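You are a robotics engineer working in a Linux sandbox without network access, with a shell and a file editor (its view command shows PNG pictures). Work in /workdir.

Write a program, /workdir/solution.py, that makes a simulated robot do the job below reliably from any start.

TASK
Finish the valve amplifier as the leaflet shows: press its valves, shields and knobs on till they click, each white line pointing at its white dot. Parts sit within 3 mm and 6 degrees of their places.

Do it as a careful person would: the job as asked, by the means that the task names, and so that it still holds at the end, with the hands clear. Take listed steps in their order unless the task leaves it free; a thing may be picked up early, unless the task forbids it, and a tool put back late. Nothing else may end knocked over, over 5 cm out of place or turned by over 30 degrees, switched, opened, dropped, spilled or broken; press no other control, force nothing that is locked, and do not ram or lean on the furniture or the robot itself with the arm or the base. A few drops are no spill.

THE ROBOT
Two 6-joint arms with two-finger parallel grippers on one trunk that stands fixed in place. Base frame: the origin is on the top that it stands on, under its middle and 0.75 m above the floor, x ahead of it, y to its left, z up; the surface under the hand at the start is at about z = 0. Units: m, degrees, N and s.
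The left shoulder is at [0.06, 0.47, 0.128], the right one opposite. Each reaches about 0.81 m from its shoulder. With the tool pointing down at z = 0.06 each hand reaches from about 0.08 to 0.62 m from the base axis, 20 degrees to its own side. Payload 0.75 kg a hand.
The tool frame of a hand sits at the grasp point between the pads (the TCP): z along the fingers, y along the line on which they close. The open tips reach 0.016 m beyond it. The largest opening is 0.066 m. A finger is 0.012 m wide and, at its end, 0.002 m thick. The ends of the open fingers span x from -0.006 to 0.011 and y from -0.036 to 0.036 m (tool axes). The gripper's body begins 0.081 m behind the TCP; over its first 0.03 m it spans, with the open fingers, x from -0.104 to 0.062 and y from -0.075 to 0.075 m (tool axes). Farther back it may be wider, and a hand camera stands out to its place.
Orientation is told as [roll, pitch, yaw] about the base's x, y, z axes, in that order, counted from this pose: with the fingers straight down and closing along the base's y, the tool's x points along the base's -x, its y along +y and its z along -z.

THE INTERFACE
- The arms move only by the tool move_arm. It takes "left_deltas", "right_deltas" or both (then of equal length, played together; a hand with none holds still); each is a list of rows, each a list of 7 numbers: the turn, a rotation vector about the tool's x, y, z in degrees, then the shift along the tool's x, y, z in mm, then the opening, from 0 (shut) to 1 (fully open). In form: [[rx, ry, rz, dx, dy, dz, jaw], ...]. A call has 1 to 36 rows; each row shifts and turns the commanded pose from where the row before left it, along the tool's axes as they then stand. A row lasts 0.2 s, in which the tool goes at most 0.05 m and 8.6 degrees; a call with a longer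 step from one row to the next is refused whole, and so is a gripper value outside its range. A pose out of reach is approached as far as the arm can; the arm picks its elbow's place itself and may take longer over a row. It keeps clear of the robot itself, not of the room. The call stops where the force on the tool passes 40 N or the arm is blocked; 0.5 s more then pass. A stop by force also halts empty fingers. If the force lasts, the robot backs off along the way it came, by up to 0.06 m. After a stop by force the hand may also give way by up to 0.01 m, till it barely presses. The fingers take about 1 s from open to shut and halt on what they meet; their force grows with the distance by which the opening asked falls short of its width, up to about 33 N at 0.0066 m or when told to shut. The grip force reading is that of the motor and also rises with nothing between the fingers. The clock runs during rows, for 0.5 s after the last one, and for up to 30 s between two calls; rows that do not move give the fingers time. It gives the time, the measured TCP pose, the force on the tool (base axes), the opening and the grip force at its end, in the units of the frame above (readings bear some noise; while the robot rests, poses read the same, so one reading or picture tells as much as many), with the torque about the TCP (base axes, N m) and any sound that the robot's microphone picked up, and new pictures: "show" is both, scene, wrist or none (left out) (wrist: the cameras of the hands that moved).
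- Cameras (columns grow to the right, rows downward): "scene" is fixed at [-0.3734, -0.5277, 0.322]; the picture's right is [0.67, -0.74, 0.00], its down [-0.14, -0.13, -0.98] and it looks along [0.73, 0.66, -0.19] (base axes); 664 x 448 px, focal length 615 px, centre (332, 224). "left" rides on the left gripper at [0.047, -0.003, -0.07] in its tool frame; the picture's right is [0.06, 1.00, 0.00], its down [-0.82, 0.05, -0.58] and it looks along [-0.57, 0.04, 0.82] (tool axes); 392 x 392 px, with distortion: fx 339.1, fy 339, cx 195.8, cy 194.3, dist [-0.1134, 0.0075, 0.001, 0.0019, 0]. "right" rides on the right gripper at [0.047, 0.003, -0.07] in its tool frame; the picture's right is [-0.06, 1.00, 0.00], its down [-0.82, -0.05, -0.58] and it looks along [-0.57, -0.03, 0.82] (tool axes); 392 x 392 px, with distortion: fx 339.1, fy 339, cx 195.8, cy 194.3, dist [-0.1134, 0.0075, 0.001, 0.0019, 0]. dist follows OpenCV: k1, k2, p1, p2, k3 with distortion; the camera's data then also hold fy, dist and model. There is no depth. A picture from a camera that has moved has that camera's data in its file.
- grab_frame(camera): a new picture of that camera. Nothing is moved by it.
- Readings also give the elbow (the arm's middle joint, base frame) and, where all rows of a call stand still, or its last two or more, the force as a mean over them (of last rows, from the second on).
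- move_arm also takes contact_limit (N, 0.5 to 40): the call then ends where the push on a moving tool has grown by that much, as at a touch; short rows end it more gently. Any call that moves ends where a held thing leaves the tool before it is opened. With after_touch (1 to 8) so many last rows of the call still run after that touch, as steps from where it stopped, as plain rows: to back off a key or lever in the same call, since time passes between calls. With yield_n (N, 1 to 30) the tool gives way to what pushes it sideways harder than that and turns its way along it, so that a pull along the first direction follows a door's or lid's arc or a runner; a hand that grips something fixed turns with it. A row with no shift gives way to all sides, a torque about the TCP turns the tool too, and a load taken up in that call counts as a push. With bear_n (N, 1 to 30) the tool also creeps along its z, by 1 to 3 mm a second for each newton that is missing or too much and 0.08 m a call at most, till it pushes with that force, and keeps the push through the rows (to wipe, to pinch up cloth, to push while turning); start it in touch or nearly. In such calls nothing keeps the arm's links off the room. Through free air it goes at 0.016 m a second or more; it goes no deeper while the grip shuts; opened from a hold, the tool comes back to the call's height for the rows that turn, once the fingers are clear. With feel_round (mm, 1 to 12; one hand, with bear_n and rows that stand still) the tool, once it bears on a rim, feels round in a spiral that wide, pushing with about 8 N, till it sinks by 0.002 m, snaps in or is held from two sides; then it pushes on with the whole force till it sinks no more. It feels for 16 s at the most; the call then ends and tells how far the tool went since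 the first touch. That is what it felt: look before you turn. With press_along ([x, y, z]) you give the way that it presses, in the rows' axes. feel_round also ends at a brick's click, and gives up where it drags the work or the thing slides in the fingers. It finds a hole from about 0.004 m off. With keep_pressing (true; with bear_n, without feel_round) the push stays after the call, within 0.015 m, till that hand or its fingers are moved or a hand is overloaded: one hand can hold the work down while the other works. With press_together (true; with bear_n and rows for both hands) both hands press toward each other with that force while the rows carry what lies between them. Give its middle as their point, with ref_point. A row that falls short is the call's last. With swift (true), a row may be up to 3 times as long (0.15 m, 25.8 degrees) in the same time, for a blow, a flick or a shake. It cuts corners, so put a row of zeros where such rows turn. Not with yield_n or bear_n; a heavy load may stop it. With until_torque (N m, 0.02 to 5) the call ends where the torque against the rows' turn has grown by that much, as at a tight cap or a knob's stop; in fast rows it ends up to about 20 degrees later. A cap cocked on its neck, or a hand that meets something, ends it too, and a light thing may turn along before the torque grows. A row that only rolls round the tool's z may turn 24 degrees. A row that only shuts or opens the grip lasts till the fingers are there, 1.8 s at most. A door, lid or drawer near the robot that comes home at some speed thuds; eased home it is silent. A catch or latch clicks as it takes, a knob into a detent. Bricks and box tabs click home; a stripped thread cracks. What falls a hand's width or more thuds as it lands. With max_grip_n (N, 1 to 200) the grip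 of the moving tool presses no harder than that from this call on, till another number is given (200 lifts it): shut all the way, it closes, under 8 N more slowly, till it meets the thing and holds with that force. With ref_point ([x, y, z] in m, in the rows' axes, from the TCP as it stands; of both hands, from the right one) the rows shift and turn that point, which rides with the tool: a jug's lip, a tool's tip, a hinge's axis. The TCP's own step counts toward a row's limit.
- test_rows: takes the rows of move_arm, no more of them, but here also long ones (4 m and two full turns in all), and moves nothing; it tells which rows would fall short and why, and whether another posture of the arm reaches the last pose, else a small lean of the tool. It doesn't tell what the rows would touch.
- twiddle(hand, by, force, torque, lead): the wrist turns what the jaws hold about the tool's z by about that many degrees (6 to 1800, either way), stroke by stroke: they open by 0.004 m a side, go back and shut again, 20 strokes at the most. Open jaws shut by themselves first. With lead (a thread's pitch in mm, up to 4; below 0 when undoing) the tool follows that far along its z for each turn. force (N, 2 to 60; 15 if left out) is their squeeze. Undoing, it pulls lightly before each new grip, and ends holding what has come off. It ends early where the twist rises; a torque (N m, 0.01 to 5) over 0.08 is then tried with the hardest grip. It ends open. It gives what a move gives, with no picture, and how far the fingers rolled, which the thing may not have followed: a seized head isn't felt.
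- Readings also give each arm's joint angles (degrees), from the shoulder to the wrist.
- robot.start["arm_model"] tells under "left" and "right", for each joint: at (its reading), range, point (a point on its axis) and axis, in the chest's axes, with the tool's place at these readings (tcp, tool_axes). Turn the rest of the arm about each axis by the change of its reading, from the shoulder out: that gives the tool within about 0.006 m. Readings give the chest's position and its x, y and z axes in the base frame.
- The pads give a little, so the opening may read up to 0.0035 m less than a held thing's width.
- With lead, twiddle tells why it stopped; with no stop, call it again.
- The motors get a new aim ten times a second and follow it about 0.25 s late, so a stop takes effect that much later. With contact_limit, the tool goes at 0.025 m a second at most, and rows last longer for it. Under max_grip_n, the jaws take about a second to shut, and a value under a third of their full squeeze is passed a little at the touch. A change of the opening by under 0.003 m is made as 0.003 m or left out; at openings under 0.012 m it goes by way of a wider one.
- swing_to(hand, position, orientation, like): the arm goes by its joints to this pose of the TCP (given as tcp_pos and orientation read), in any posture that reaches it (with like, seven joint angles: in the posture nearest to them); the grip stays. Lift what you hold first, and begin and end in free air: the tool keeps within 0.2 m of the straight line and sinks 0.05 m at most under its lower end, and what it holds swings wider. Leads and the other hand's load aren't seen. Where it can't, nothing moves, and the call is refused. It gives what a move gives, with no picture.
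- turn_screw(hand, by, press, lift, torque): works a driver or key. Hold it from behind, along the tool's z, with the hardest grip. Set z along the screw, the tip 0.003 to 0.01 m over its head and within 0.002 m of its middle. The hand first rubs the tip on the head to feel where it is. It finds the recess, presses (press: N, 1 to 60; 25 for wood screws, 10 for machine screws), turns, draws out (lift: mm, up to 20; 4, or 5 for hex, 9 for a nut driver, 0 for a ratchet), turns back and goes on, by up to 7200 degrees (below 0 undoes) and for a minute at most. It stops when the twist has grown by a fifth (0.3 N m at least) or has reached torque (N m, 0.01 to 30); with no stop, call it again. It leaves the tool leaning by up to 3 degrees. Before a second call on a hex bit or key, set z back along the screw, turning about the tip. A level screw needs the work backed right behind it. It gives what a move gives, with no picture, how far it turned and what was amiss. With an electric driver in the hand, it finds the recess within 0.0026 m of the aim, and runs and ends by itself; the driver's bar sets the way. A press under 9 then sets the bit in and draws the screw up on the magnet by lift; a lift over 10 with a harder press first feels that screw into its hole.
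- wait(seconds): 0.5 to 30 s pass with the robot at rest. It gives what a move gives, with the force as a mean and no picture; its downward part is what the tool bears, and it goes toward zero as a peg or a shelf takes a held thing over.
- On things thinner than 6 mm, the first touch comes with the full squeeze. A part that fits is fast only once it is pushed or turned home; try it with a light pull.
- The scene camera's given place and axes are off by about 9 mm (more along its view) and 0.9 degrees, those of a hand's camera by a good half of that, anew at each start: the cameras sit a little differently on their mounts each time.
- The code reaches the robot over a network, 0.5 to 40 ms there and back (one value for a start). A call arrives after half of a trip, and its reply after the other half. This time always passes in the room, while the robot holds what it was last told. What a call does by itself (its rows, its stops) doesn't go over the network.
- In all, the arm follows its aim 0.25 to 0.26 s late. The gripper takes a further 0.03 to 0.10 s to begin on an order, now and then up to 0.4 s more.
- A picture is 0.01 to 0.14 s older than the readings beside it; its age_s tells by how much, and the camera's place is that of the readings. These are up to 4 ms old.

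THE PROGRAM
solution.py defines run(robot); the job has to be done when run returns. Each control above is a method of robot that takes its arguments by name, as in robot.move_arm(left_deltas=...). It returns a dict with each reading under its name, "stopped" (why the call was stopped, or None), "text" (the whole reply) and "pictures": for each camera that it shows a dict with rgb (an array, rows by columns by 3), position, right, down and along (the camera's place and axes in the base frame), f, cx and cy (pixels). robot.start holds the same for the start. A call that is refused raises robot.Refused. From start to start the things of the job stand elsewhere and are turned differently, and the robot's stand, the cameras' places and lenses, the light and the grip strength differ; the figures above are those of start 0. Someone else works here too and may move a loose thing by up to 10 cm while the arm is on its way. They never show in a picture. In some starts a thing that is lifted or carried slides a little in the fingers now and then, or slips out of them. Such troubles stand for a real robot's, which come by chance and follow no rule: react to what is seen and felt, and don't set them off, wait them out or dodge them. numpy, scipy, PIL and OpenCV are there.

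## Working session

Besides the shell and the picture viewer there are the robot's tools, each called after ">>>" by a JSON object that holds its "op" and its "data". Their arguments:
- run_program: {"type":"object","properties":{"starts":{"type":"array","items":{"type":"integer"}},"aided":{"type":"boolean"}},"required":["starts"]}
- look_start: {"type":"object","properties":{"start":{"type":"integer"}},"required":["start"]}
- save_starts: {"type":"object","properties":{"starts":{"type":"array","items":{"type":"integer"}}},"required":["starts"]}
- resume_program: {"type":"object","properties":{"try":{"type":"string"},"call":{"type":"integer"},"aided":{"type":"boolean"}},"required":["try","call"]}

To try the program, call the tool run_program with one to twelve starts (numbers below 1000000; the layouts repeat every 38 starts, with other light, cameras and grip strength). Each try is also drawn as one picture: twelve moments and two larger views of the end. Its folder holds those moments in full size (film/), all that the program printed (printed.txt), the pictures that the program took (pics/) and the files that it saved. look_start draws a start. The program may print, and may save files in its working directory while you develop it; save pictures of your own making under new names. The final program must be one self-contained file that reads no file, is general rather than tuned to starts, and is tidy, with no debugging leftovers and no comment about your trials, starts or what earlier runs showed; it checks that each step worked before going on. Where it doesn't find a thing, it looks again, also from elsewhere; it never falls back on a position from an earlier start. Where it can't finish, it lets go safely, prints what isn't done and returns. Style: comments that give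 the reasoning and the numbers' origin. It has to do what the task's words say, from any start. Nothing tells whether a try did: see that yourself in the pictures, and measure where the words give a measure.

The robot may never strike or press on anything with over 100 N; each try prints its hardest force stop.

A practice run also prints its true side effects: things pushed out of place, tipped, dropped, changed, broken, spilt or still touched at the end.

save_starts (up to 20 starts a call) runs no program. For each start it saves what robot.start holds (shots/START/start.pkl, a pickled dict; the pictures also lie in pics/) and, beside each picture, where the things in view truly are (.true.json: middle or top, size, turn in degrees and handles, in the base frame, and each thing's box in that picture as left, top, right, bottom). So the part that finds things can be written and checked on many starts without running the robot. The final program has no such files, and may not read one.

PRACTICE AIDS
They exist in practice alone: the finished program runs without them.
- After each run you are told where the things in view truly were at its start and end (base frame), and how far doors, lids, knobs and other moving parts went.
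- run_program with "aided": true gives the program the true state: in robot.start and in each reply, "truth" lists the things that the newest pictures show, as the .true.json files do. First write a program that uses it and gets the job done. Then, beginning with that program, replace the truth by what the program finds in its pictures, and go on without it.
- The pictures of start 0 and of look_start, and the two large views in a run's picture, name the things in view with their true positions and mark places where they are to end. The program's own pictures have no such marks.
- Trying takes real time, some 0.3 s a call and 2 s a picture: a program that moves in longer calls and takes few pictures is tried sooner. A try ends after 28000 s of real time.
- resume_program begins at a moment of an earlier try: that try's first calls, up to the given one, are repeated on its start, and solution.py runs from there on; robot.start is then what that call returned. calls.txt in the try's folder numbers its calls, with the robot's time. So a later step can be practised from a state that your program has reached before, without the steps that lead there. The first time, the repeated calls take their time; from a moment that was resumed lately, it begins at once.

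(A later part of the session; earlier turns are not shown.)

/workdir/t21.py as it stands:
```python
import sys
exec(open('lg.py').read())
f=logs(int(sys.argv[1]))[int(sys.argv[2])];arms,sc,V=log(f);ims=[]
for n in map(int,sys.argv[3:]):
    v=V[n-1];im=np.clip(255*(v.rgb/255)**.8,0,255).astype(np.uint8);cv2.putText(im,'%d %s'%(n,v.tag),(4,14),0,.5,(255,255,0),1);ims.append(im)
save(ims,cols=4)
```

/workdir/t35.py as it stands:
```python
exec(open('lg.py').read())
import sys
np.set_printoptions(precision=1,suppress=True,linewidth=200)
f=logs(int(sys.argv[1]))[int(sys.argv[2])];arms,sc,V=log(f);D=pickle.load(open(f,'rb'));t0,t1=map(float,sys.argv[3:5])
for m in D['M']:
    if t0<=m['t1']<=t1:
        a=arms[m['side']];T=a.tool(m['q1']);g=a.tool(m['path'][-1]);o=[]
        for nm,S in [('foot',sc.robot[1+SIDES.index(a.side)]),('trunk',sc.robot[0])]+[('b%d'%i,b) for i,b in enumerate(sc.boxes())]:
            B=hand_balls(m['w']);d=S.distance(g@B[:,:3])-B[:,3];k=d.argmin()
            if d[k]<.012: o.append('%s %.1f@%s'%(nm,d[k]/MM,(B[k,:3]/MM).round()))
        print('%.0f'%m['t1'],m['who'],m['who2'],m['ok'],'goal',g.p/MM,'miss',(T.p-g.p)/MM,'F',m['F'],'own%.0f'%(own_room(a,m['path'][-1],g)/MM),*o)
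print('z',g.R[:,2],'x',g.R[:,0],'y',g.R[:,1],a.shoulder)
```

```bash
cd /workdir; export OMP_NUM_THREADS=1 OPENBLAS_NUM_THREADS=1; for s in 2 5 28 7; do echo == $s; grep -E "examine knob|plan knob|  put " runs/035_start$s/log.txt | awk '/knob/{p=1} p' | awk '$1>1700' | cut -c1-125 | head -42; done
```

```text
== 2
2086 274 examine knob [ 284. -145.   16.] n 4 q0.34 f117 l0.61 e-1.2,0.8,-0.9 t0/0 y-0.8 
2086 274 plan knob right c37.9 r3.7 h12 b11 p34 roll280 g8.0 > UP [151. -47.   9.] cpu 283
2136 279   put e0.2,1.5,0.0 t0/0 
2169 284 examine knob [150. -47.   8.] n 4 q0.27 f49 l0.75 e-0.4,1.5,-0.6 t0/0 y2.6 
2169 284 plan knob left c15.7 r1.6 h9 b11 p-20 roll206 g8.2 > GOAL [376.  82.  61.] cpu 290
2197 288 examine knob [ 262. -197.   16.] n 4 q0.34 f134 l0.62 e-1.6,0.9,-0.9 t0/0 y-0.1 
2197 288 plan knob left c12.6 r3.6 h12 b11 p-39 roll311 g4.9 > UP [431. 226.   9.] cpu 295
2260 293   put e0.3,-1.3,0.0 t0/0 
2298 298 examine knob [150. -47.   8.] n 4 q0.32 f81 l0.76 e-0.4,1.9,-0.5 t0/0 y1.7 
2298 298 plan knob left c15.4 r1.3 h10 b10 p-20 roll207 g4.8 > GOAL [376.  82.  61.] cpu 303
2334 302 examine knob [431. 227.   9.] n 4 q0.28 f126 l0.70 e0.5,-0.8,0.5 t0/0 y0.0 
2334 302 plan knob left c0.2 r4.8 h12 b9 p3 roll22 g5.6 > GOAL [376.  82.  61.] cpu 305
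2388 308   put e0.0,-0.0,0.0 t0/0 y-1.0 CLICKED
2437 316 examine knob [150. -47.   9.] n 4 q0.27 f63 l0.72 e-0.6,1.8,-0.5 t0/0 y3.0 
2437 316 plan knob left c16.3 r0.7 h10 b11 p-21 roll205 g3.8 > GOAL [314.  82.  61.] cpu 316
2465 320 examine knob [ 198. -163.   11.] n 4 q0.33 f142  e-1.4,1.6,-0.5 t88/88 
2465 320 plan knob right c66.6 r-2.7 h11 b13 p116 roll325 g5.3 > LIE [156. 140.  12.] cpu 322
2534 326   put e0.0,-0.0,0.0 t0/0 y-1.0 CLICKED
2572 334 examine knob [ 198. -163.   10.] n 4 q0.35 f129  e-1.5,1.5,-0.7 t88/88 
2572 334 plan knob right c41.2 r3.8 h11 b10 p90 roll328 g6.1 > LIE [ 425. -215.   12.] cpu 331
2623 339   put e-2.2,-0.6,0.7 t90/88 
2653 344 examine knob [ 426. -215.   10.] n 4 q0.38 f190  e-1.4,-0.1,-0.6 t88/88 
2653 344 plan knob right c17.4 r3.2 h11 b12 p-55 roll211 g5.0 > UP [168. 231.   9.] cpu 339
2723 349   put e-20.1,-0.0,-2.0 t0/88 
2760 354 examine knob [190. 232.  12.] n 4 q0.25 f167  e1.6,1.7,1.5 t88/88 
2760 354 plan knob left c34.0 r4.0 h12 b12 p90 roll89 g4.5 > LIE [395. 159.  12.] cpu 347
2819 359   put e2.4,0.7,0.7 t90/88 
2843 364 examine knob [393. 159.  12.] n 4 q0.31 f152  e0.2,0.2,0.6 t90/88 
2843 364 plan knob left c48.0 r3.5 h9 b13 p94 roll74 g4.1 > LIE [294. 168.  12.] cpu 355
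2908 369   put e2.1,2.6,0.7 t90/88 
2937 374 examine knob [292. 165.  12.] n 4 q0.20 f103  e0.6,0.2,0.5 t87/88 
2937 374 plan knob left c48.2 r-2.3 h9 b13 p42 roll59 g2.1 > UP [164. 329.   9.] cpu 362
3015 386 examine knob [291. 165.  11.] n 4 q0.19 f100  e0.0,0.1,0.2 t91/88 
3015 386 plan knob left c51.5 r0.2 h12 b13 p-71 roll259 g1.2 > LIE [ 146. -166.   12.] cpu 369
3073 391   put e4.3,3.6,0.7 t90/88 
3106 396 examine knob [ 141. -168.   11.] n 4 q0.27 f159  e-1.3,1.2,-0.3 t89/88 
3106 396 plan knob right c44.3 r-0.2 h12 b13 p-63 roll119 g0.5 > UP [ 290. -168.   17.] cpu 378
3162 401   put e0.0,-0.4,-29.0 t0/1 
3206 406 examine knob [ 296. -173.   -6.] n 4 q0.03 f1  e-36.2,-226.3,-66.7 t56/88 GONE
3446 453 examine knob [280. -78.  49.] n 8 q0.03 f1  e-52.1,-131.4,-11.8 t100/88 GONE
3548 473 examine knob [259. -86.  -2.] n 8 q0.08 f44  e-73.2,-139.4,-63.2 t82/88 GONE
3696 505 examine knob [229. -55.  50.] n 8 q0.12 f8  e-103.0,-108.1,-11.1 t37/88 GONE
== 5
2128 244 examine knob [ 211. -106.   13.] n 4 q0.28 f118  e0.7,-0.8,0.3 t27/26 
2128 244 plan knob right c23.9 r3.7 h12 b9 p33 roll-1 g5.3 > UP [152. -20.   9.] cpu 299
2176 249   put e0.3,-0.8,0.0 t0/0 
2201 254 examine knob [152. -20.   9.] n 4 q0.26 f84 l0.81 e0.2,-0.4,0.0 t0/0 y1.4 
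2201 254 plan knob left c5.6 r3.5 h12 b9 p38 roll-3 g9.3 > GOAL [254. 108.  61.] cpu 304
2276 260   put e0.0,-0.0,0.0 t0/0 y-3.0 CLICKED
2326 268 examine knob [289. -79.  11.] n 4 q0.21 f62  e0.5,0.2,0.5 t87/88 
2326 268 plan knob right c36.5 r3.3 h8 b10 p109 roll270 g4.4 > LIE [ 337. -272.   12.] cpu 314
2386 273   put e-0.1,-1.2,0.7 t90/88 
2410 278 examine knob [ 339. -270.   11.] n 4 q0.30 f153  e1.3,0.4,0.3 t88/88 
2410 278 plan knob right c14.9 r4.1 h12 b11 p-46 roll84 g8.2 > UP [ 290. -207.   17.] cpu 322
2462 283   put e-0.1,-1.2,0.0 t0/0 
2503 288 examine knob [ 291. -206.   17.] n 4 q0.36 f169 l0.69 e0.6,-0.3,-0.1 t0/0 y-1.8 
2503 288 plan knob right c1.0 r4.2 h12 b10 p5 roll224 g4.7 > GOAL [253.  46.  61.] cpu 326
2557 294   put e0.0,-0.0,0.0 t0/0 y0.0 CLICKED
2591 302 examine knob [ 196. -222.   11.] n 4 q0.26 f109  e0.3,0.1,0.2 t88/88 
2591 302 plan knob right c32.5 r4.1 h9 b9 p-88 roll121 g5.3 > LIE [ 444. -126.   12.] cpu 338
2658 307   put e1.7,-0.1,0.7 t90/88 
2686 312 examine knob [ 442. -125.   11.] n 4 q0.29 f141  e0.6,0.7,0.2 t89/88 
2686 312 plan knob right c13.5 r3.9 h11 b12 p36 roll90 g4.9 > UP [ 360. -200.   17.] cpu 345
2743 317   put e-0.6,-0.4,0.0 t0/0 
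2778 322 examine knob [ 361. -199.   17.] n 4 q0.35 f169 l0.69 e0.6,0.2,-0.1 t0/0 y-0.9 
2778 322 plan knob right c0.3 r5.0 h12 b10 p6 roll224 g7.5 > GOAL [252. -16.  61.] cpu 349
2840 328   put e0.0,0.0,0.0 t0/0 y0.0 CLICKED
== 28
1719 203 examine knob [ 277. -177.   16.] n 4 q0.35 f151 l0.50 e0.3,0.1,-0.5 t0/0 y-0.3 
1719 203 plan knob right c0.8 r4.5 h11 b10 p6 roll227 g5.5 > GOAL [247.  49.  61.] cpu 234
1776 209   put e0.0,-0.0,0.0 t0/0 y-1.0 CLICKED
1814 217 examine knob [296. -72.  11.] n 4 q0.22 f42  e-0.2,0.7,0.1 t87/88 
1814 217 plan knob right c42.4 r2.5 h8 b10 p105 roll267 g5.7 > LIE [ 195. -190.   12.] cpu 242
1895 229 examine knob [296. -72.  11.] n 4 q0.21 f52  e-0.0,1.1,0.5 t86/88 
1895 229 plan knob left c92.4 r-3.1 h8 b11 p87 roll259 g2.4 > LIE [301. 379.  12.] cpu 251
1962 234   put e1.7,1.8,0.7 t90/88 
1990 239 examine knob [299. 377.  11.] n 4 q0.30 f96  e-0.3,-0.4,-0.0 t90/88 
1990 239 plan knob left c14.3 r3.9 h12 b12 p42 roll270 g6.7 > UP [427. 338.   9.] cpu 257
2054 244   put e-0.2,-0.3,0.0 t0/0 
2099 249 examine knob [428. 338.   9.] n 4 q0.28 f121 l0.57 e0.2,-0.0,-0.4 t0/0 y1.4 
2099 249 plan knob left c0.4 r4.8 h12 b10 p6 roll236 g5.1 > GOAL [247. -13.  61.] cpu 265
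2152 255   put e0.0,-0.0,0.0 t0/0 y0.0 CLICKED
== 7
1708 213   put e1.0,1.5,0.0 t0/0 
1790 223   put e-0.1,-0.3,-1.0 t0/0 
1926 234   put e0.9,2.2,0.0 t0/0 
2033 244   put e0.0,-0.8,-1.0 t0/0 
2100 250 examine knob [ 283. -156.   17.] n 4 q0.26 f91 l0.37 e0.6,0.4,0.1 t0/0 y1.0 
2100 250 plan knob right c0.5 r4.6 h12 b9 p10 roll102 g5.3 > GOAL [209. -51.  61.] cpu 305
2150 256   put e-0.0,-0.5,0.0 t0/0 y0.0 CLICKED
2186 264 examine knob [ 223. -256.   18.] n 4 q0.18 f77 l0.43 e1.2,-0.1,0.6 t0/0 y0.9 
2186 264 plan knob right c0.1 r5.0 h12 b9 p-0 roll49 g8.3 > GOAL [271. -56.  61.] cpu 309
2241 270   put e-0.2,0.1,0.0 t0/0 y1.0 CLICKED
2311 282 examine knob [ 215. -135.   12.] n 8 q0.09 f95  e0.0,-0.5,0.9 t90/88 
2311 282 plan knob right c31.8 r4.3 h10 b9 p91 roll270 g6.2 > LIE [ 438. -221.   12.] cpu 321
2362 287   put e1.4,2.8,0.7 t90/88 
2385 292 examine knob [ 438. -222.   12.] n 4 q0.24 f92  e1.0,2.1,0.9 t87/88 
2385 292 plan knob right c12.5 r4.1 h12 b11 p33 roll274 g6.3 > UP [ 365. -311.    9.] cpu 328
2435 297   put e1.1,1.0,0.0 t0/0 
2461 302 examine knob [ 366. -311.   10.] n 4 q0.19 f65 l0.42 e2.1,1.2,0.8 t0/0 y2.6 
2461 302 plan knob right c0.1 r4.8 h12 b8 p-0 roll220 g9.8 > GOAL [333. -60.  61.] cpu 332
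2510 308   put e-0.3,0.8,0.0 t0/0 y0.0 CLICKED
```

```bash
cd /workdir; export OMP_NUM_THREADS=1 OPENBLAS_NUM_THREADS=1; python3 t35.py 35 28 1822 1835 | cut -c1-170; python3 t35.py 35 27 655 666| cut -c1-170; python3 t35.py 35 2 2705 2724| cut -c1-170; python3 t21.py 35 28 214 215 216 218
```

```text
1826 go approach True goal [293.9 -79.8 141.8] miss [ 0.2  4.  -1.3] F [ 2.7  4.  -0.6] own198
1828 go approach True goal [292.3 -78.   79.6] miss [-0.1  1.1  0.3] F [ 0.3 -0.2  0.2] own199
1830 settle grasp True goal [292.3 -78.   79.8] miss [-0.   1.7  0. ] F [-0.3  0.  -0.7] own199
1831 settle grasp True goal [292.3 -78.   79.8] miss [ 0.   0.7 -0.1] F [ 1.   0.4 -0.1] own199
1834 slide sink False goal [294.1 -77.9  46.6] miss [-0.3  3.1 17.7] F [2.2 2.9 0.1] own199 b2 2.7@[ 8. 17. 16.]
z [ 0.   0.3 -1. ] x [-0.1  1.   0.3] y [1.  0.1 0.1] [ 0.1 -0.5  0.1]
657 go approach True goal [241.2  95.5  62.1] miss [-1.1  1.6  0.7] F [-1.3  3.3 -1.8] own201
659 settle grasp True goal [241.2  95.7  63.1] miss [-0.1  0.8  0.2] F [ 1.9 -3.9  0.1] own201
661 slide sink True goal [241.1  94.   49.2] miss [-1.6  1.9 -0.1] F [ 0.3  0.4 -0.7] own200
662 slide sink True goal [242.1  91.9  43.3] miss [ 0.   2.3 -0. ] F [-1.1  2.3 -1.4] own200 b1 9.6@[ 15. -25. -17.]
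663 slide sink True goal [241.3  90.5  37.4] miss [0.5 0.6 4.7] F [0.9 1.2 5.9] own200 b1 5.7@[ 15. -25. -17.] b6 10.5@[11. 15.  4.]
665 slide sink True goal [241.3  90.2  34.4] miss [0.8 0.1 7.5] F [-1.9  3.3  8.5] own200 b1 5.1@[  7. -25. -17.] b6 9.6@[11. 15.  4.]
z [ 0.3 -0.1 -1. ] x [-1.   0.  -0.3] y [ 0.1  1.  -0.1] [0.1 0.5 0.1]
2708 slide put True goal [173.4 221.5  32. ] miss [ 2.1  2.7 17.9] F [ -5.5 -14.2   2.6] own205
2710 settle put True goal [173.4 221.5  25. ] miss [ 2.9  4.8 27.5] F [-2.5 -5.9  4.8] own204 b6 11.9@[ 21. -36. -37.]
2711 settle put True goal [173.4 221.5  25. ] miss [ 2.2  4.  26.2] F [ -5.  -12.6   5. ] own204 b6 11.9@[ 21. -36. -37.]
2712 settle put True goal [173.4 221.5  25. ] miss [ 1.9  4.1 26.4] F [0.4 1.1 5.9] own204 b6 11.9@[ 21. -36. -37.]
2714 settle put True goal [173.4 221.5  25. ] miss [ 2.6  4.5 26.6] F [ 4.5 11.8  6.6] own204 b6 11.9@[ 21. -36. -37.]
2715 settle put True goal [173.4 221.5  25. ] miss [ 1.2  3.8 26.4] F [-0.6 -0.1  6.9] own204 b6 11.9@[ 21. -36. -37.]
2717 slide put True goal [173.4 221.5  18.5] miss [ 2.6  5.1 34. ] F [-3.8 -8.3  8.8] own204 b0 11.9@[  -8.    0. -128.] b2 10.4@[  -8.    0. -128.] b6 9.8@[ 13. -36. -37
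2722 slide withdraw True goal [174.6 224.9  92.6] miss [  0.5  -1.5 -10.5] F [ 1.9  3.6 -2.2] own205
z [-0.4  0.7 -0.5] x [ 0.3 -0.5 -0.8] y [-0.9 -0.5 -0. ] [ 0.1 -0.5  0.1]
```

View /workdir/v/a.png

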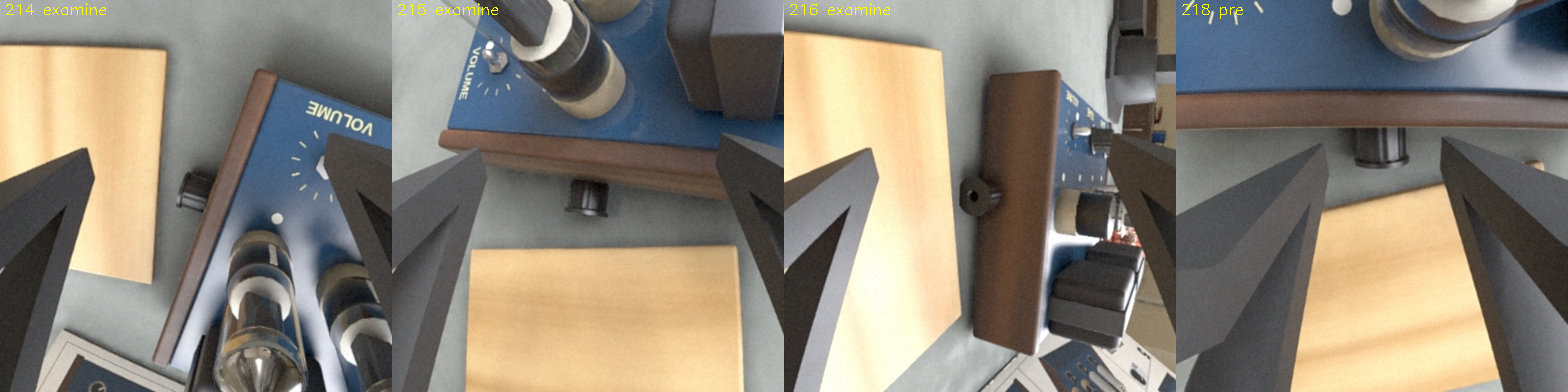

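```bash
cd /workdir && wc -l src/*.py x_dev.py && cat src/a_base.py
```

```text
   336 src/a_base.py
   193 src/b_view.py
   216 src/c_world.py
   483 src/d_find.py
   226 src/e_plan.py
   666 src/f_job.py
   112 x_dev.py
  2232 total
from collections import Counter, namedtuple

import cv2
import numpy as np
from scipy.optimize import least_squares
from scipy.spatial.transform import Rotation

MM = 0.001
DEG = np.pi / 180
EX, EY, UP = np.eye(3)
SIDES = ("left", "right")


class Setback(Exception):
    """A step didn't work."""


class Stopped(Setback):
    """The robot broke off a move."""


class Missing(Setback):
    """Something is no longer where it was."""


# --------------------------------------------------------------------------- geometry

def unit(v):
    return v / (np.linalg.norm(v, axis=-1, keepdims=True) + 1e-12)


def turn(rotvec):
    """The rotation matrix of a rotation vector."""
    return cv2.Rodrigues(np.asarray(rotvec, float))[0]


def turns(axis, angles):
    """The rotation matrices about one axis for an array of angles."""
    cross, angles = np.cross(np.eye(3), axis), np.asarray(angles)[..., None, None]
    return np.eye(3) + np.sin(angles) * cross + (1 - np.cos(angles)) * (cross @ cross)


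def turn_of(matrix):
    """The rotation vector of a rotation matrix."""
    return Rotation.from_matrix(matrix).as_rotvec()


def angle_between(a, b):
    return np.arccos(np.clip(unit(a) @ unit(b), -1, 1))


def heading(angle):
    return np.stack([np.cos(angle), np.sin(angle), 0.0 * angle], -1)


def wrapped(angle):
    return (angle + np.pi) % (2 * np.pi) - np.pi


def axes_from(z, x):
    """Axes with the given z, and with x as near to the given one as it can be."""
    z = unit(np.asarray(z, float))
    x = x - z * (x @ z)
    if np.linalg.norm(x) < 1e-6:
        x = np.cross(z, [0.48, 0.6, 0.64])
    x = unit(x)
    return np.column_stack([x, np.cross(z, x), z])


class Pose:
    """A rigid placement, or an array of them. pose @ pose chains two, pose @ points places points."""

    def __init__(self, R=np.eye(3), p=(0, 0, 0)):
        self.R, self.p = R, np.array(p, float)

    def __matmul__(self, other):
        if isinstance(other, Pose):
            return Pose(self.R @ other.R, (self.R @ other.p[..., None])[..., 0] + self.p)
        return np.asarray(other) @ self.R.T + self.p

    def __getitem__(self, index):
        return Pose(self.R[index], self.p[index])

    def inv(self):
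        return Pose(self.R.T, -self.R.T @ self.p)

    def local(self, points):
        return (points - self.p) @ self.R

    def shifted(self, by):
        return Pose(self.R, self.p + by)

    def nudged(self, step):
        """Turned about its own origin by step[:3] and shifted by step[3:], along the outer axes."""
        return Pose(turn(step[:3]) @ self.R, self.p + step[3:])

    def toward(self, other, share):
        return self.nudged(share * np.r_[turn_of(other.R @ self.R.T), other.p - self.p])

    def gap(self, other):
        """The distance and the angle to another pose."""
        return np.linalg.norm(self.p - other.p), np.linalg.norm(turn_of(self.R.T @ other.R))


def placed(poses, points):
    """A list of points placed by each of an array of poses."""
    return points @ np.swapaxes(poses.R, -1, -2) + poses.p[..., None, :]


def flat_pose(x, y, yaw, z=0.0):
    return Pose(turn(UP * yaw), (x, y, z))


def yaw_of(pose):
    return np.arctan2(pose.R[1, 0], pose.R[0, 0])


# --------------------------------------------------------------------------- the arms

# Link lengths as robot.start["arm_model"] gives them.
UPPER_ARM = np.array([0.05955, 0, 0.3])
FOREARM, HAND = 0.3, 0.2
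WRIST_TO_TOOL = np.array([[0, 0, 1], [0, 1, 0], [-1, 0, 0.0]])
# The tool's axes at an orientation of zero.
TOOL_DOWN = np.diag([-1.0, 1, -1])
# The joints' ranges less a margin. Past 76 degrees the waist meets the trunk. The elbow, which is straight
# at 11 degrees, and the wrist are kept bent one way, clear of their singular postures.
JOINT_RANGE = np.array([[-60, 74], [-95, 67], [28, 172], [-165, 165], [14, 122], [-169, 169]]) * DEG
PARKED = np.array([0, -30, 100, 0, 105, 0]) * DEG
# How far each joint trails its command through friction, measured by coming at a pose from both sides.
JOINT_LAG = np.array([0.1, 0.55, 0.4, 0.15, 0.15, 0.1]) * DEG
# How far each joint gives under the arm's own weight, for each metre of level lever to the TCP.
JOINT_SAG = np.array([0, 1.87, 1.35, 2.15, 1.39, 0]) * DEG
JOINT_STIFFNESS = np.array([60, 265, 227, 78, 50, 10])
FULL_OPENING = 66 * MM
NO_ERRORS = np.zeros(17)


class Arm:
    """Kinematics of one arm. Joint angles are always those that the motors read; `errors` holds what
    calibration found between these and the truth: 6 joint offsets, the shoulder's shift (3) and tilt (2),
    and the turn (3) and shift (3) of the camera on its mount."""

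    def __init__(self, side, start):
        self.side = side
        self.shoulder = np.add(start["chest position"], start["arm_model"][side]["point"][1])
        self.signs = np.array([-1, 1, 1, -1, 1, -1]) if side == "left" else np.ones(6)
        self.errors = NO_ERRORS
        self.opening, self.trim = FULL_OPENING, np.zeros(6)
        self.command, self.in_step = None, False
        # Postures at which the robot has refused to go on.
        self.barred = []
        self.nominal_mount = read_tool(start, side).inv() @ read_camera(start["pictures"][side])

    def links(self, q, errors):
        """Elbow, wrist and tool pose."""
        a = (q + errors[:6]) * self.signs
        upper = turn([*errors[9:11], 0]) @ turn(UP * a[0]) @ turn(EY * a[1])
        fore = upper @ turn(EY * (a[2] - np.pi / 2))
        R = fore @ turn(EX * a[3]) @ turn(EY * a[4]) @ turn(EX * a[5]) @ WRIST_TO_TOOL
        elbow = self.shoulder + errors[6:9] + upper @ UPPER_ARM
        wrist = elbow + fore[:, 0] * FOREARM
        return elbow, wrist, Pose(R, wrist + R[:, 2] * HAND)

    def elbow(self, q):
        """The elbow's place for an array of postures."""
        a = (q + self.errors[:6]) * self.signs
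        return self.shoulder + turns(UP, a[..., 0]) @ turns(EY, a[..., 1]) @ UPPER_ARM

    def tool(self, q):
        return self.links(q, self.errors)[2]

    def tool_as_read(self, q):
        return self.links(q, NO_ERRORS)[2]

    def jacobian(self, q):
        """How the TCP shifts (first three rows) and turns with each joint."""
        moved = [self.tool_as_read(q + 1e-4 * joint) for joint in np.eye(6)]
        here = self.tool_as_read(q)
        return np.array([np.r_[pose.p - here.p, turn_of(pose.R @ here.R.T)] for pose in moved]).T / 1e-4

    def sag(self, q):
        return JOINT_SAG * self.jacobian(q)[2]

    def wind_up(self, q, push):
        """How far the command has to lie beyond the joints for the tool to exert a force and torque."""
        return push @ self.jacobian(q) / JOINT_STIFFNESS

    def mount(self, errors=None):
        """The camera's pose in the tool frame."""
        return self.nominal_mount.nudged((self.errors if errors is None else errors)[11:])

    def solve(self, pose, errors=None):
        """The joint angles for a tool pose, or for an array of them."""
        errors = self.errors if errors is None else errors
        pose = Pose(turn([*errors[9:11], 0]), self.shoulder + errors[6:9]).inv() @ pose
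        x, y, z = np.moveaxis(pose.p - HAND * pose.R[..., 2], -1, 0)
        out, upper = np.hypot(x, y), np.linalg.norm(UPPER_ARM)
        span, crank = np.hypot(out, z), np.arctan2(UPPER_ARM[0], UPPER_ARM[2])
        rise = np.arccos(np.clip((upper ** 2 + span ** 2 - FOREARM ** 2) / (2 * upper * span), -1, 1))
        bend = np.arccos(np.clip((span ** 2 - upper ** 2 - FOREARM ** 2) / (2 * upper * FOREARM), -1, 1))
        waist, lean, elbow = np.arctan2(y, x), np.arctan2(out, z) - rise - crank, bend + crank
        W = turns(-EY, lean + elbow - np.pi / 2) @ turns(-UP, waist) @ pose.R @ WRIST_TO_TOOL.T
        a = [waist, lean, elbow, np.arctan2(W[..., 1, 0], -W[..., 2, 0]), np.arccos(np.clip(W[..., 0, 0], -1, 1)),
             np.arctan2(W[..., 0, 1], W[..., 0, 2])]
        return wrapped(np.stack(a, -1) * self.signs - errors[:6])

    def reach(self, pose, spare=0.0):
        """The joint angles for a true tool pose, or None if they are not within range by `spare`."""
        q = self.solve(pose)
        return q if range_left(q) > spare else None


def range_left(q):
    return np.minimum(q - JOINT_RANGE[:, 0], JOINT_RANGE[:, 1] - q).min(-1)


def read_tool(reply, side):
    turned = Rotation.from_euler("xyz", reply[side + "_orientation"], degrees=True).as_matrix()
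    return Pose(turned @ TOOL_DOWN, reply[side + "_tcp_pos"])


def read_camera(picture):
    return Pose(axes_from(picture["along"], np.asarray(picture["right"])), picture["position"])


class Driver:
    """Sends moves to the robot and keeps its latest readings. Rows count from the commanded pose, which
    the robot doesn't report, so that is tracked here. It also counts how often a part has been heard to
    snap home and to pop out again."""

    def __init__(self, robot):
        self.robot, self.reply, self.snaps, self.pops = robot, robot.start, 0, 0
        self.arms = {side: Arm(side, robot.start) for side in SIDES}
        for arm in self.arms.values():
            self.take_command(arm)

    def receive(self, reply):
        self.reply, heard = reply, str(reply.get("heard", ""))
        self.snaps += heard.count("snap")
        self.pops += heard.count("pop")

    def joints(self, arm):
        """The TCP reading is finer than the joint readings, so it is used wherever both agree."""
        coarse = np.delete(self.reply[arm.side + "_joint angles"], 2) * DEG
        change = wrapped(arm.solve(read_tool(self.reply, arm.side), NO_ERRORS) - coarse)
        return coarse + change if np.abs(change).max() < 1 * DEG else coarse

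    def tool(self, arm):
        return arm.tool(self.joints(arm))

    def width(self, arm):
        return self.reply[arm.side + "_width"]

    def force(self, arm):
        return np.array(self.reply[arm.side + "_ft_force"])

    def take_command(self, arm):
        """A swing to where the arm already is gives it a known command, under which it presses on nothing."""
        q = self.joints(arm)
        arm.command = arm.tool_as_read(q + arm.sag(q))
        orientation = Rotation.from_matrix(arm.command.R @ TOOL_DOWN).as_euler("xyz", degrees=True)
        posture = np.insert(arm.solve(arm.command, NO_ERRORS), 2, 0) / DEG
        try:
            self.receive(self.robot.swing_to(hand=arm.side, position=arm.command.p.tolist(),
                                             orientation=orientation.tolist(), like=posture.tolist()))
            arm.in_step = True
        except self.robot.Refused:
            # After a stop, the robot's own command is near the pose that it reads.
            arm.command, arm.in_step = read_tool(self.reply, arm.side), False

    def send(self, arm, rows, **options):
        """Plays rows of (turn, shift)."""
        for first in range(0, len(rows), 36):
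            batch = np.array(rows[first:first + 36])
            deltas = np.c_[batch, np.full(len(batch), arm.opening / FULL_OPENING)].tolist()
            try:
                self.receive(self.robot.move_arm(**{arm.side + "_deltas": deltas}, **options))
            except self.robot.Refused as refusal:
                raise Stopped(str(refusal)) from refusal
            for row in batch:
                arm.command = arm.command @ Pose(turn(row[:3] * DEG), row[3:] * MM)
            reason = self.reply["stopped"]
            if not reason and ("out of reach" in self.reply["text"] or self.joints(arm)[2] < 13 * DEG):
                reason = "a pose is out of reach"
                arm.barred.append(self.joints(arm))
            if reason:
                self.take_command(arm)
                raise Stopped(reason)

    def play(self, arm, aims):
        """Commands a list of joint angles as they are, one row each where that is not too long."""
        rows = []
        poses = [arm.command] + [arm.tool_as_read(aim) for aim in aims]
        for a, b in zip(poses, poses[1:]):
            distance, angle = a.gap(b)
            count = int(max(distance / (48 * MM), angle / (8.4 * DEG))) + 1
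            for k in range(count):
                step = a.toward(b, k / count).inv() @ a.toward(b, (k + 1) / count)
                rows.append(np.r_[turn_of(step.R) / DEG, step.p / MM])
        self.send(arm, rows)

    def follow(self, arm, path):
        """Moves through a list of joint angles. Each joint is led by its friction lag while it moves;
        the lead is taken back at the end, or the joint would creep on while the robot rests."""
        q = self.joints(arm)
        aims, lead = [], np.zeros(6)
        for goal in path:
            way = goal - q
            lead = np.clip(lead + 3 * way, -JOINT_LAG, JOINT_LAG)
            distance = np.linalg.norm(arm.tool(goal).p - arm.tool(q).p)
            count = int(max(distance / (40 * MM), np.abs(way).max() / (8 * DEG))) + 1
            aims += [q + way * k / count + lead for k in range(1, count + 1)]
            q = goal
            # What settling has taught holds only nearby.
            arm.trim = arm.trim * np.exp(-distance / 0.15)
        self.play(arm, [aim + arm.sag(aim) + arm.trim for aim in aims + [aims[-1]] * 2 + [q]])

    def settle(self, arm, pose, within=0.6 * MM, tries=5):
        """Corrects the small rest by which the soft joints miss a pose."""
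        q = arm.solve(pose)
        for _ in range(tries):
            distance, angle = self.tool(arm).gap(pose)
            if distance + 0.05 * angle < within:
                break
            self.follow(arm, [q])
            arm.trim = np.clip(arm.trim + 0.3 * (q - self.joints(arm)), -0.4 * DEG, 0.4 * DEG)

    def set_opening(self, arm, opening):
        arm.opening = float(np.clip(opening, 0, FULL_OPENING))
        self.send(arm, np.zeros((2, 6)))

    def look(self, arm):
        """A still row lets the arm come to rest and gives a picture together with its readings."""
        self.send(arm, np.zeros((1, 6)), show="wrist")
        return View(arm, self.joints(arm), self.reply["pictures"][arm.side], self.width(arm))
```

```bash
cd /workdir && cat src/e_plan.py
```

```text
# --------------------------------------------------------------------------- how to hold a part and where to put it

ROLLS = np.arange(0, 360, 15) * DEG
PAD_MIDDLE = 2 * MM
MOVE_COST = 3.0


def grip_poses(grips):
    """The tool's pose in the part's frame for grips (height on the axis that is pinched, how far beyond the
    TCP that is, the tool's angle from the axis, its roll about the axis, the fingers' gap before they shut)."""
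    height, beyond, pitch, roll, _ = np.moveaxis(grips, -1, 0)
    R = turns(UP, roll) @ turns(EY, pitch + np.pi)
    return Pose(R, height[..., None] * UP - PAD_MIDDLE * R[..., 0] - beyond[..., None] * R[..., 2])


def grip_width(kind, grips):
    return 2 * MM * kind.body[np.minimum(np.searchsorted(kind.body[:, 1], grips[..., 0] / MM), len(kind.body) - 1), 2]


def grip_spans(kind, grips):
    """The fingers' openings when shut and when open."""
    return grip_width(kind, grips)[..., None] + grips[..., 4:] * [0, 2]


def finger_points(tools, openings):
    return placed(tools, fingers(0) + openings[..., None, None] * (fingers(1) - fingers(0)))


def holding_cost(kind, grips):
    """How poor grips are in themselves: infinite where the hand would be in the part's way."""
    height, beyond, pitch, _, gap = np.moveaxis(grips, -1, 0)
    tools, body = grip_poses(grips), Stack(Pose(), kind.body)
    free = body.distance(finger_points(tools, grip_width(kind, grips))).min(-1) > -1.8 * MM
    free &= (body.distance(placed(tools, HAND_BALLS[:, :3])) - HAND_BALLS[:, 3]).min(-1) > 1 * MM
    low, high, price = np.transpose(kind.holds) * [[MM], [MM], [1]]
    held = height[..., None] + kind.length / 2
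    cost = np.where((held >= low - 1e-6) & (held <= high + 1e-6), price, np.inf).min(-1)
    # Near the tips the pads are narrow, so a part is held by little there, above all if it lies across them.
    cost = cost + (0.15 + np.sin(pitch) ** 2) * (np.maximum(beyond - 4 * MM, 0) / (5 * MM)) ** 2 + cramped(gap)
    return np.where(free & (beyond > -6 * MM) & (beyond < 13 * MM) & (gap < 10 * MM), cost, np.inf)


def unseen_cost(kind, grips, mount):
    """For fitting, the hand's camera has to show the white line: within its field, not at too flat an angle
    and, on a valve, from in front, where an error of the valve's place doesn't look like a turn."""
    if kind is SHIELD:
        return 0
    cameras = grip_poses(grips) @ mount
    sight = unit(cameras.p - kind.line.mean(0))
    outside = np.maximum(np.arccos(-np.sum(sight * cameras.R[..., 2], -1)) - 24 * DEG, 0) / (2.5 * DEG)
    flat = np.maximum(0.25 - sight @ kind.line_faces, 0) / 0.07
    aside = wrapped(grips[..., 3] - np.pi) / (40 * DEG) * (kind in VALVES)
    return np.minimum(outside ** 2 + flat ** 2 + aside ** 2, 8)


def cramped(clearance):
    """Places are known to about 1 mm, and the hand keeps to its way about as well."""
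    return (np.maximum(5 * MM - clearance, 0) / (2.5 * MM)) ** 2 + (np.maximum(2.5 * MM - clearance, 0) / MM) ** 2


def way_out(tools):
    """The way up that doesn't take the fingers toward what lies between them."""
    closing = tools.R[..., 1]
    return unit(UP - closing[..., 2:] * closing)


def reach_cost(arm, tools, rise):
    """How awkward an array of tool poses are for an arm to get into and to rise out of."""
    q, high = arm.solve(tools), arm.solve(tools.shifted(way_out(tools) * rise))
    spare = np.minimum(range_left(q), range_left(high))
    tilt = np.arccos(-tools.R[..., 2, 2].clip(-1, 1))
    # A stretched arm is imprecise, and so is one that works at the end of a joint's range.
    cost = (tilt / (38 * DEG)) ** 2 + (np.maximum(47 * DEG - q[..., 2], 0) / (9 * DEG)) ** 2
    cost += (np.maximum(9 * DEG - spare, 0) / (6 * DEG)) ** 2
    # Plans stay short of the hard limits, since a part never sits in the hand quite as planned.
    cost += (np.maximum(4 * DEG - spare, 0) / (0.7 * DEG)) ** 2 + (np.maximum(tilt - 67 * DEG, 0) / (2 * DEG)) ** 2
    cost += (np.maximum(np.abs(q[..., 3]) - 90 * DEG, 0) / (30 * DEG)) ** 2
    for barred in arm.barred:
        cost += 20 * (np.abs(q - barred).max(-1) < 12 * DEG)
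    folded = q[..., 2] > 125 * DEG
    cost[folded] += cramped(own_room(arm, q[folded], tools[folded]))
    return np.where((spare > 0.5 * DEG) & (tilt < 76 * DEG) & (np.abs(q - high).max(-1) < 40 * DEG), cost, np.inf)


def hand_room(solids, tools, spans):
    """The room that the hand has in a list of poses and a little way out of them, with its fingers at either
    end of their span."""
    least = np.inf
    for poses in (tools, tools.shifted(way_out(tools) * 22 * MM)):
        least = np.minimum(least, (room(solids, placed(poses, HAND_BALLS[:, :3]), 40 * MM) - HAND_BALLS[:, 3]).min(-1))
        for openings in np.transpose(spans):
            least = np.minimum(least, room(solids, finger_points(poses, openings), 5 * MM).min(-1))
    return least


class Place:
    """Somewhere to take a part from or to put it. `entry` is how far it has to be lowered after it first
    meets something; `onward` is, for each roll about its axis, the cost of what would be left to do."""

    def __init__(self, pose, entry=0.0, final=False):
        self.pose, self.entry, self.final = pose, entry, final
        self.onward = np.zeros(len(ROLLS))

    def rolled(self):
        return self.pose @ Pose(turns(UP, ROLLS), np.zeros((len(ROLLS), 3)))

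    def costs(self, arms, solids, tools, spans):
        """The cost of an array of tool poses for each arm, and the room that they have."""
        cost = np.array([reach_cost(arm, tools, self.entry + 25 * MM) for arm in arms])
        usable = cost.min(0) < np.inf
        clearance = np.full(usable.shape, -np.inf)
        if usable.any():
            clearance[usable] = hand_room(solids, tools[usable], np.broadcast_to(spans, (*usable.shape, 2))[usable])
        return cost * (2 if self.final else 1) + cramped(clearance), clearance


Plan = namedtuple("Plan", "cost room part arm grip place")


def grip_grid(kind):
    """A kind's usable grips, by rolls and all else, and what each costs in itself."""
    heights = [h for low, high, _ in kind.holds for h in np.linspace(low, high, 1 + int((high - low) / 11))]
    grips = np.array([(h * MM - kind.length / 2, beyond * MM, pitch * DEG, 0, 4 * MM) for h in heights
                      for beyond in (2, 9) for pitch in range(-130, 131, 10)])
    cost = holding_cost(kind, grips)
    return grips[cost < np.inf] + ROLLS[:, None, None] * np.eye(5)[3], cost[cost < np.inf]


def plan_move(arms, solids, part, goal, stops, rng):
    """The first move of the cheapest way to bring a part to its goal, if need be with stops where it is put
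    down and taken anew, or by the other hand."""
    kind, here = part.kind, Place(part.pose, 25 * MM)
    grips, holding = grip_grid(kind)
    tools, spans = grip_poses(grips), grip_spans(kind, grips)

    def table(place):
        """Costs by the part's roll at the place, by arm, and by grip."""
        cost = place.costs(arms, solids, place.pose @ tools, spans)[0]
        return np.array([np.roll(cost, -k, axis=1) for k in range(len(ROLLS))])

    def unseen(grips, place):
        return unseen_cost(kind, grips, arms[0].mount()) if place.final else 0

    places = [goal] + stops
    tables = [table(place) + unseen(grips, place) for place in places]
    for stop in stops:
        stop.onward = np.full(len(ROLLS), np.inf)
    for _ in range(3):
        ahead = np.min([(costs + place.onward[:, None, None, None]).min(0) for place, costs in zip(places, tables)], 0)
        for stop, costs in zip(stops, tables[1:]):
            stop.onward = (costs + ahead + holding).min(axis=(1, 2, 3)) + MOVE_COST

    # Only a part that stands upright keeps its roll when the fingers shut.
    direct = kind is SHIELD or (part.lined and part.upright())
    first, options = table(here)[0] + holding, []
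    for place, costs in list(zip(places, tables))[0 if direct else 1:]:
        total = first + costs + place.onward[:, None, None, None]
        for side, arm in enumerate(arms):
            roll, *index = np.unravel_index(total[:, side].argmin(), total[:, side].shape)
            options.append((total[:, side].min(), len(options), arm, grips[tuple(index)], place, roll))

    def polished(cost, _, arm, grip, place, roll):
        """Tight spots lie between the grid's steps."""
        for size in (1, 1, 0.7, 0.5, 0.3):
            tried = grip + rng.normal(0, size, (120, 5)) * [3 * MM, 3 * MM, 6 * DEG, 7 * DEG, 1.5 * MM]
            tried[0] = grip
            held, spread = grip_poses(tried), grip_spans(kind, tried)
            taking, room_here = here.costs([arm], solids, part.pose @ held, spread)
            putting, room_there = place.costs([arm], solids, place.rolled()[roll] @ held, spread)
            total = taking[0] + putting[0] + holding_cost(kind, tried) + unseen(tried, place) + place.onward[roll]
            best = total.argmin()
            grip = tried[best]
        return Plan(total[best], min(room_here[best], room_there[best], grip[4]), part, arm, grip, place)

    plans = [polished(*option) for option in sorted(options)[:4] if option[0] < np.inf]
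    return min(plans, key=lambda plan: plan.cost, default=Plan(np.inf, -np.inf, part, None, None, None))


def best_grip(arms, solids, part, grips, spans, own_costs=0):
    """The arm and the one of some grips that best suit a part which is to stay where it is."""
    costs = Place(part.pose, final=True).costs(arms, solids, part.pose @ grip_poses(grips), spans)[0] + own_costs
    if costs.min() > 40:
        raise Setback(f"the hand can't get at a {part.kind.name}")
    side, *index = np.unravel_index(costs.argmin(), costs.shape)
    return arms[side], grips[tuple(index)]


def goal_place(amp, kind, index):
    """A valve's base sits on its socket, a shield on the deck, a knob 1.3 mm above it."""
    if kind is KNOB:
        xy, foot, line, entry = SHAFTS[index], DECK + 1.3 * MM, SHAFT_DOT, 12.5 * MM
    elif kind is SHIELD:
        xy, foot, line, entry = SOCKETS[index], DECK - 0.7 * MM, EX, 70 * MM
    else:
        xy, foot, line, entry = SOCKETS[index], SOCKET_TOP - 13 * MM, SOCKET_DOT, 13 * MM
    goal = Place(amp @ Pose(axes_from(UP, line), np.r_[xy, foot + kind.length / 2]), entry, final=True)
    if kind is not SHIELD:
        goal.onward[1:] = np.inf
    return goal


def free_holes(scene, part):
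    """A valve can stand only in a hole of its board."""
    others = [other.solid() for other in scene.parts if other is not part]
    poses = [scene.valve_board @ Pose(p=np.r_[hole, FOAM_TOP - 13 * MM + part.kind.length / 2]) for hole in HOLES]
    return [Place(pose, 13 * MM) for pose in poses if room(others, pose @ part.kind.skin).min() > 4 * MM]


def level_places(scene, part, standing, bare, rng, count=7):
    """Free places where a part can stand, on the table or the knobs' board, or lie on the table."""
    kind, solids, places = part.kind, scene.solids(part), []
    for _ in range(400):
        axis = UP if standing else heading(rng.uniform(0, 7))
        floor = rng.choice([0, 8 * MM]) if standing else 0
        middle = np.r_[rng.uniform([0.14, -0.33], [0.46, 0.33]) + scene.amp.p[:2] * [0, 1], floor]
        # All round it the ground is level and nothing stands near.
        around = middle + heading(ROLLS) * (kind.radius + 8 * MM)
        around = np.vstack([around + (axis - axis * UP) * kind.length * end for end in (-0.5, 0, 0.5)])
        level = np.abs(room(solids, around + UP * 12 * MM) - 12 * MM).max() < 0.5 * MM
        if level and (floor or bare(around)):
            places.append(Place(Pose(axes_from(axis, EX), middle + UP * (kind.length / 2 if standing else kind.radius))))
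        if len(places) == count:
            break
    return places
```

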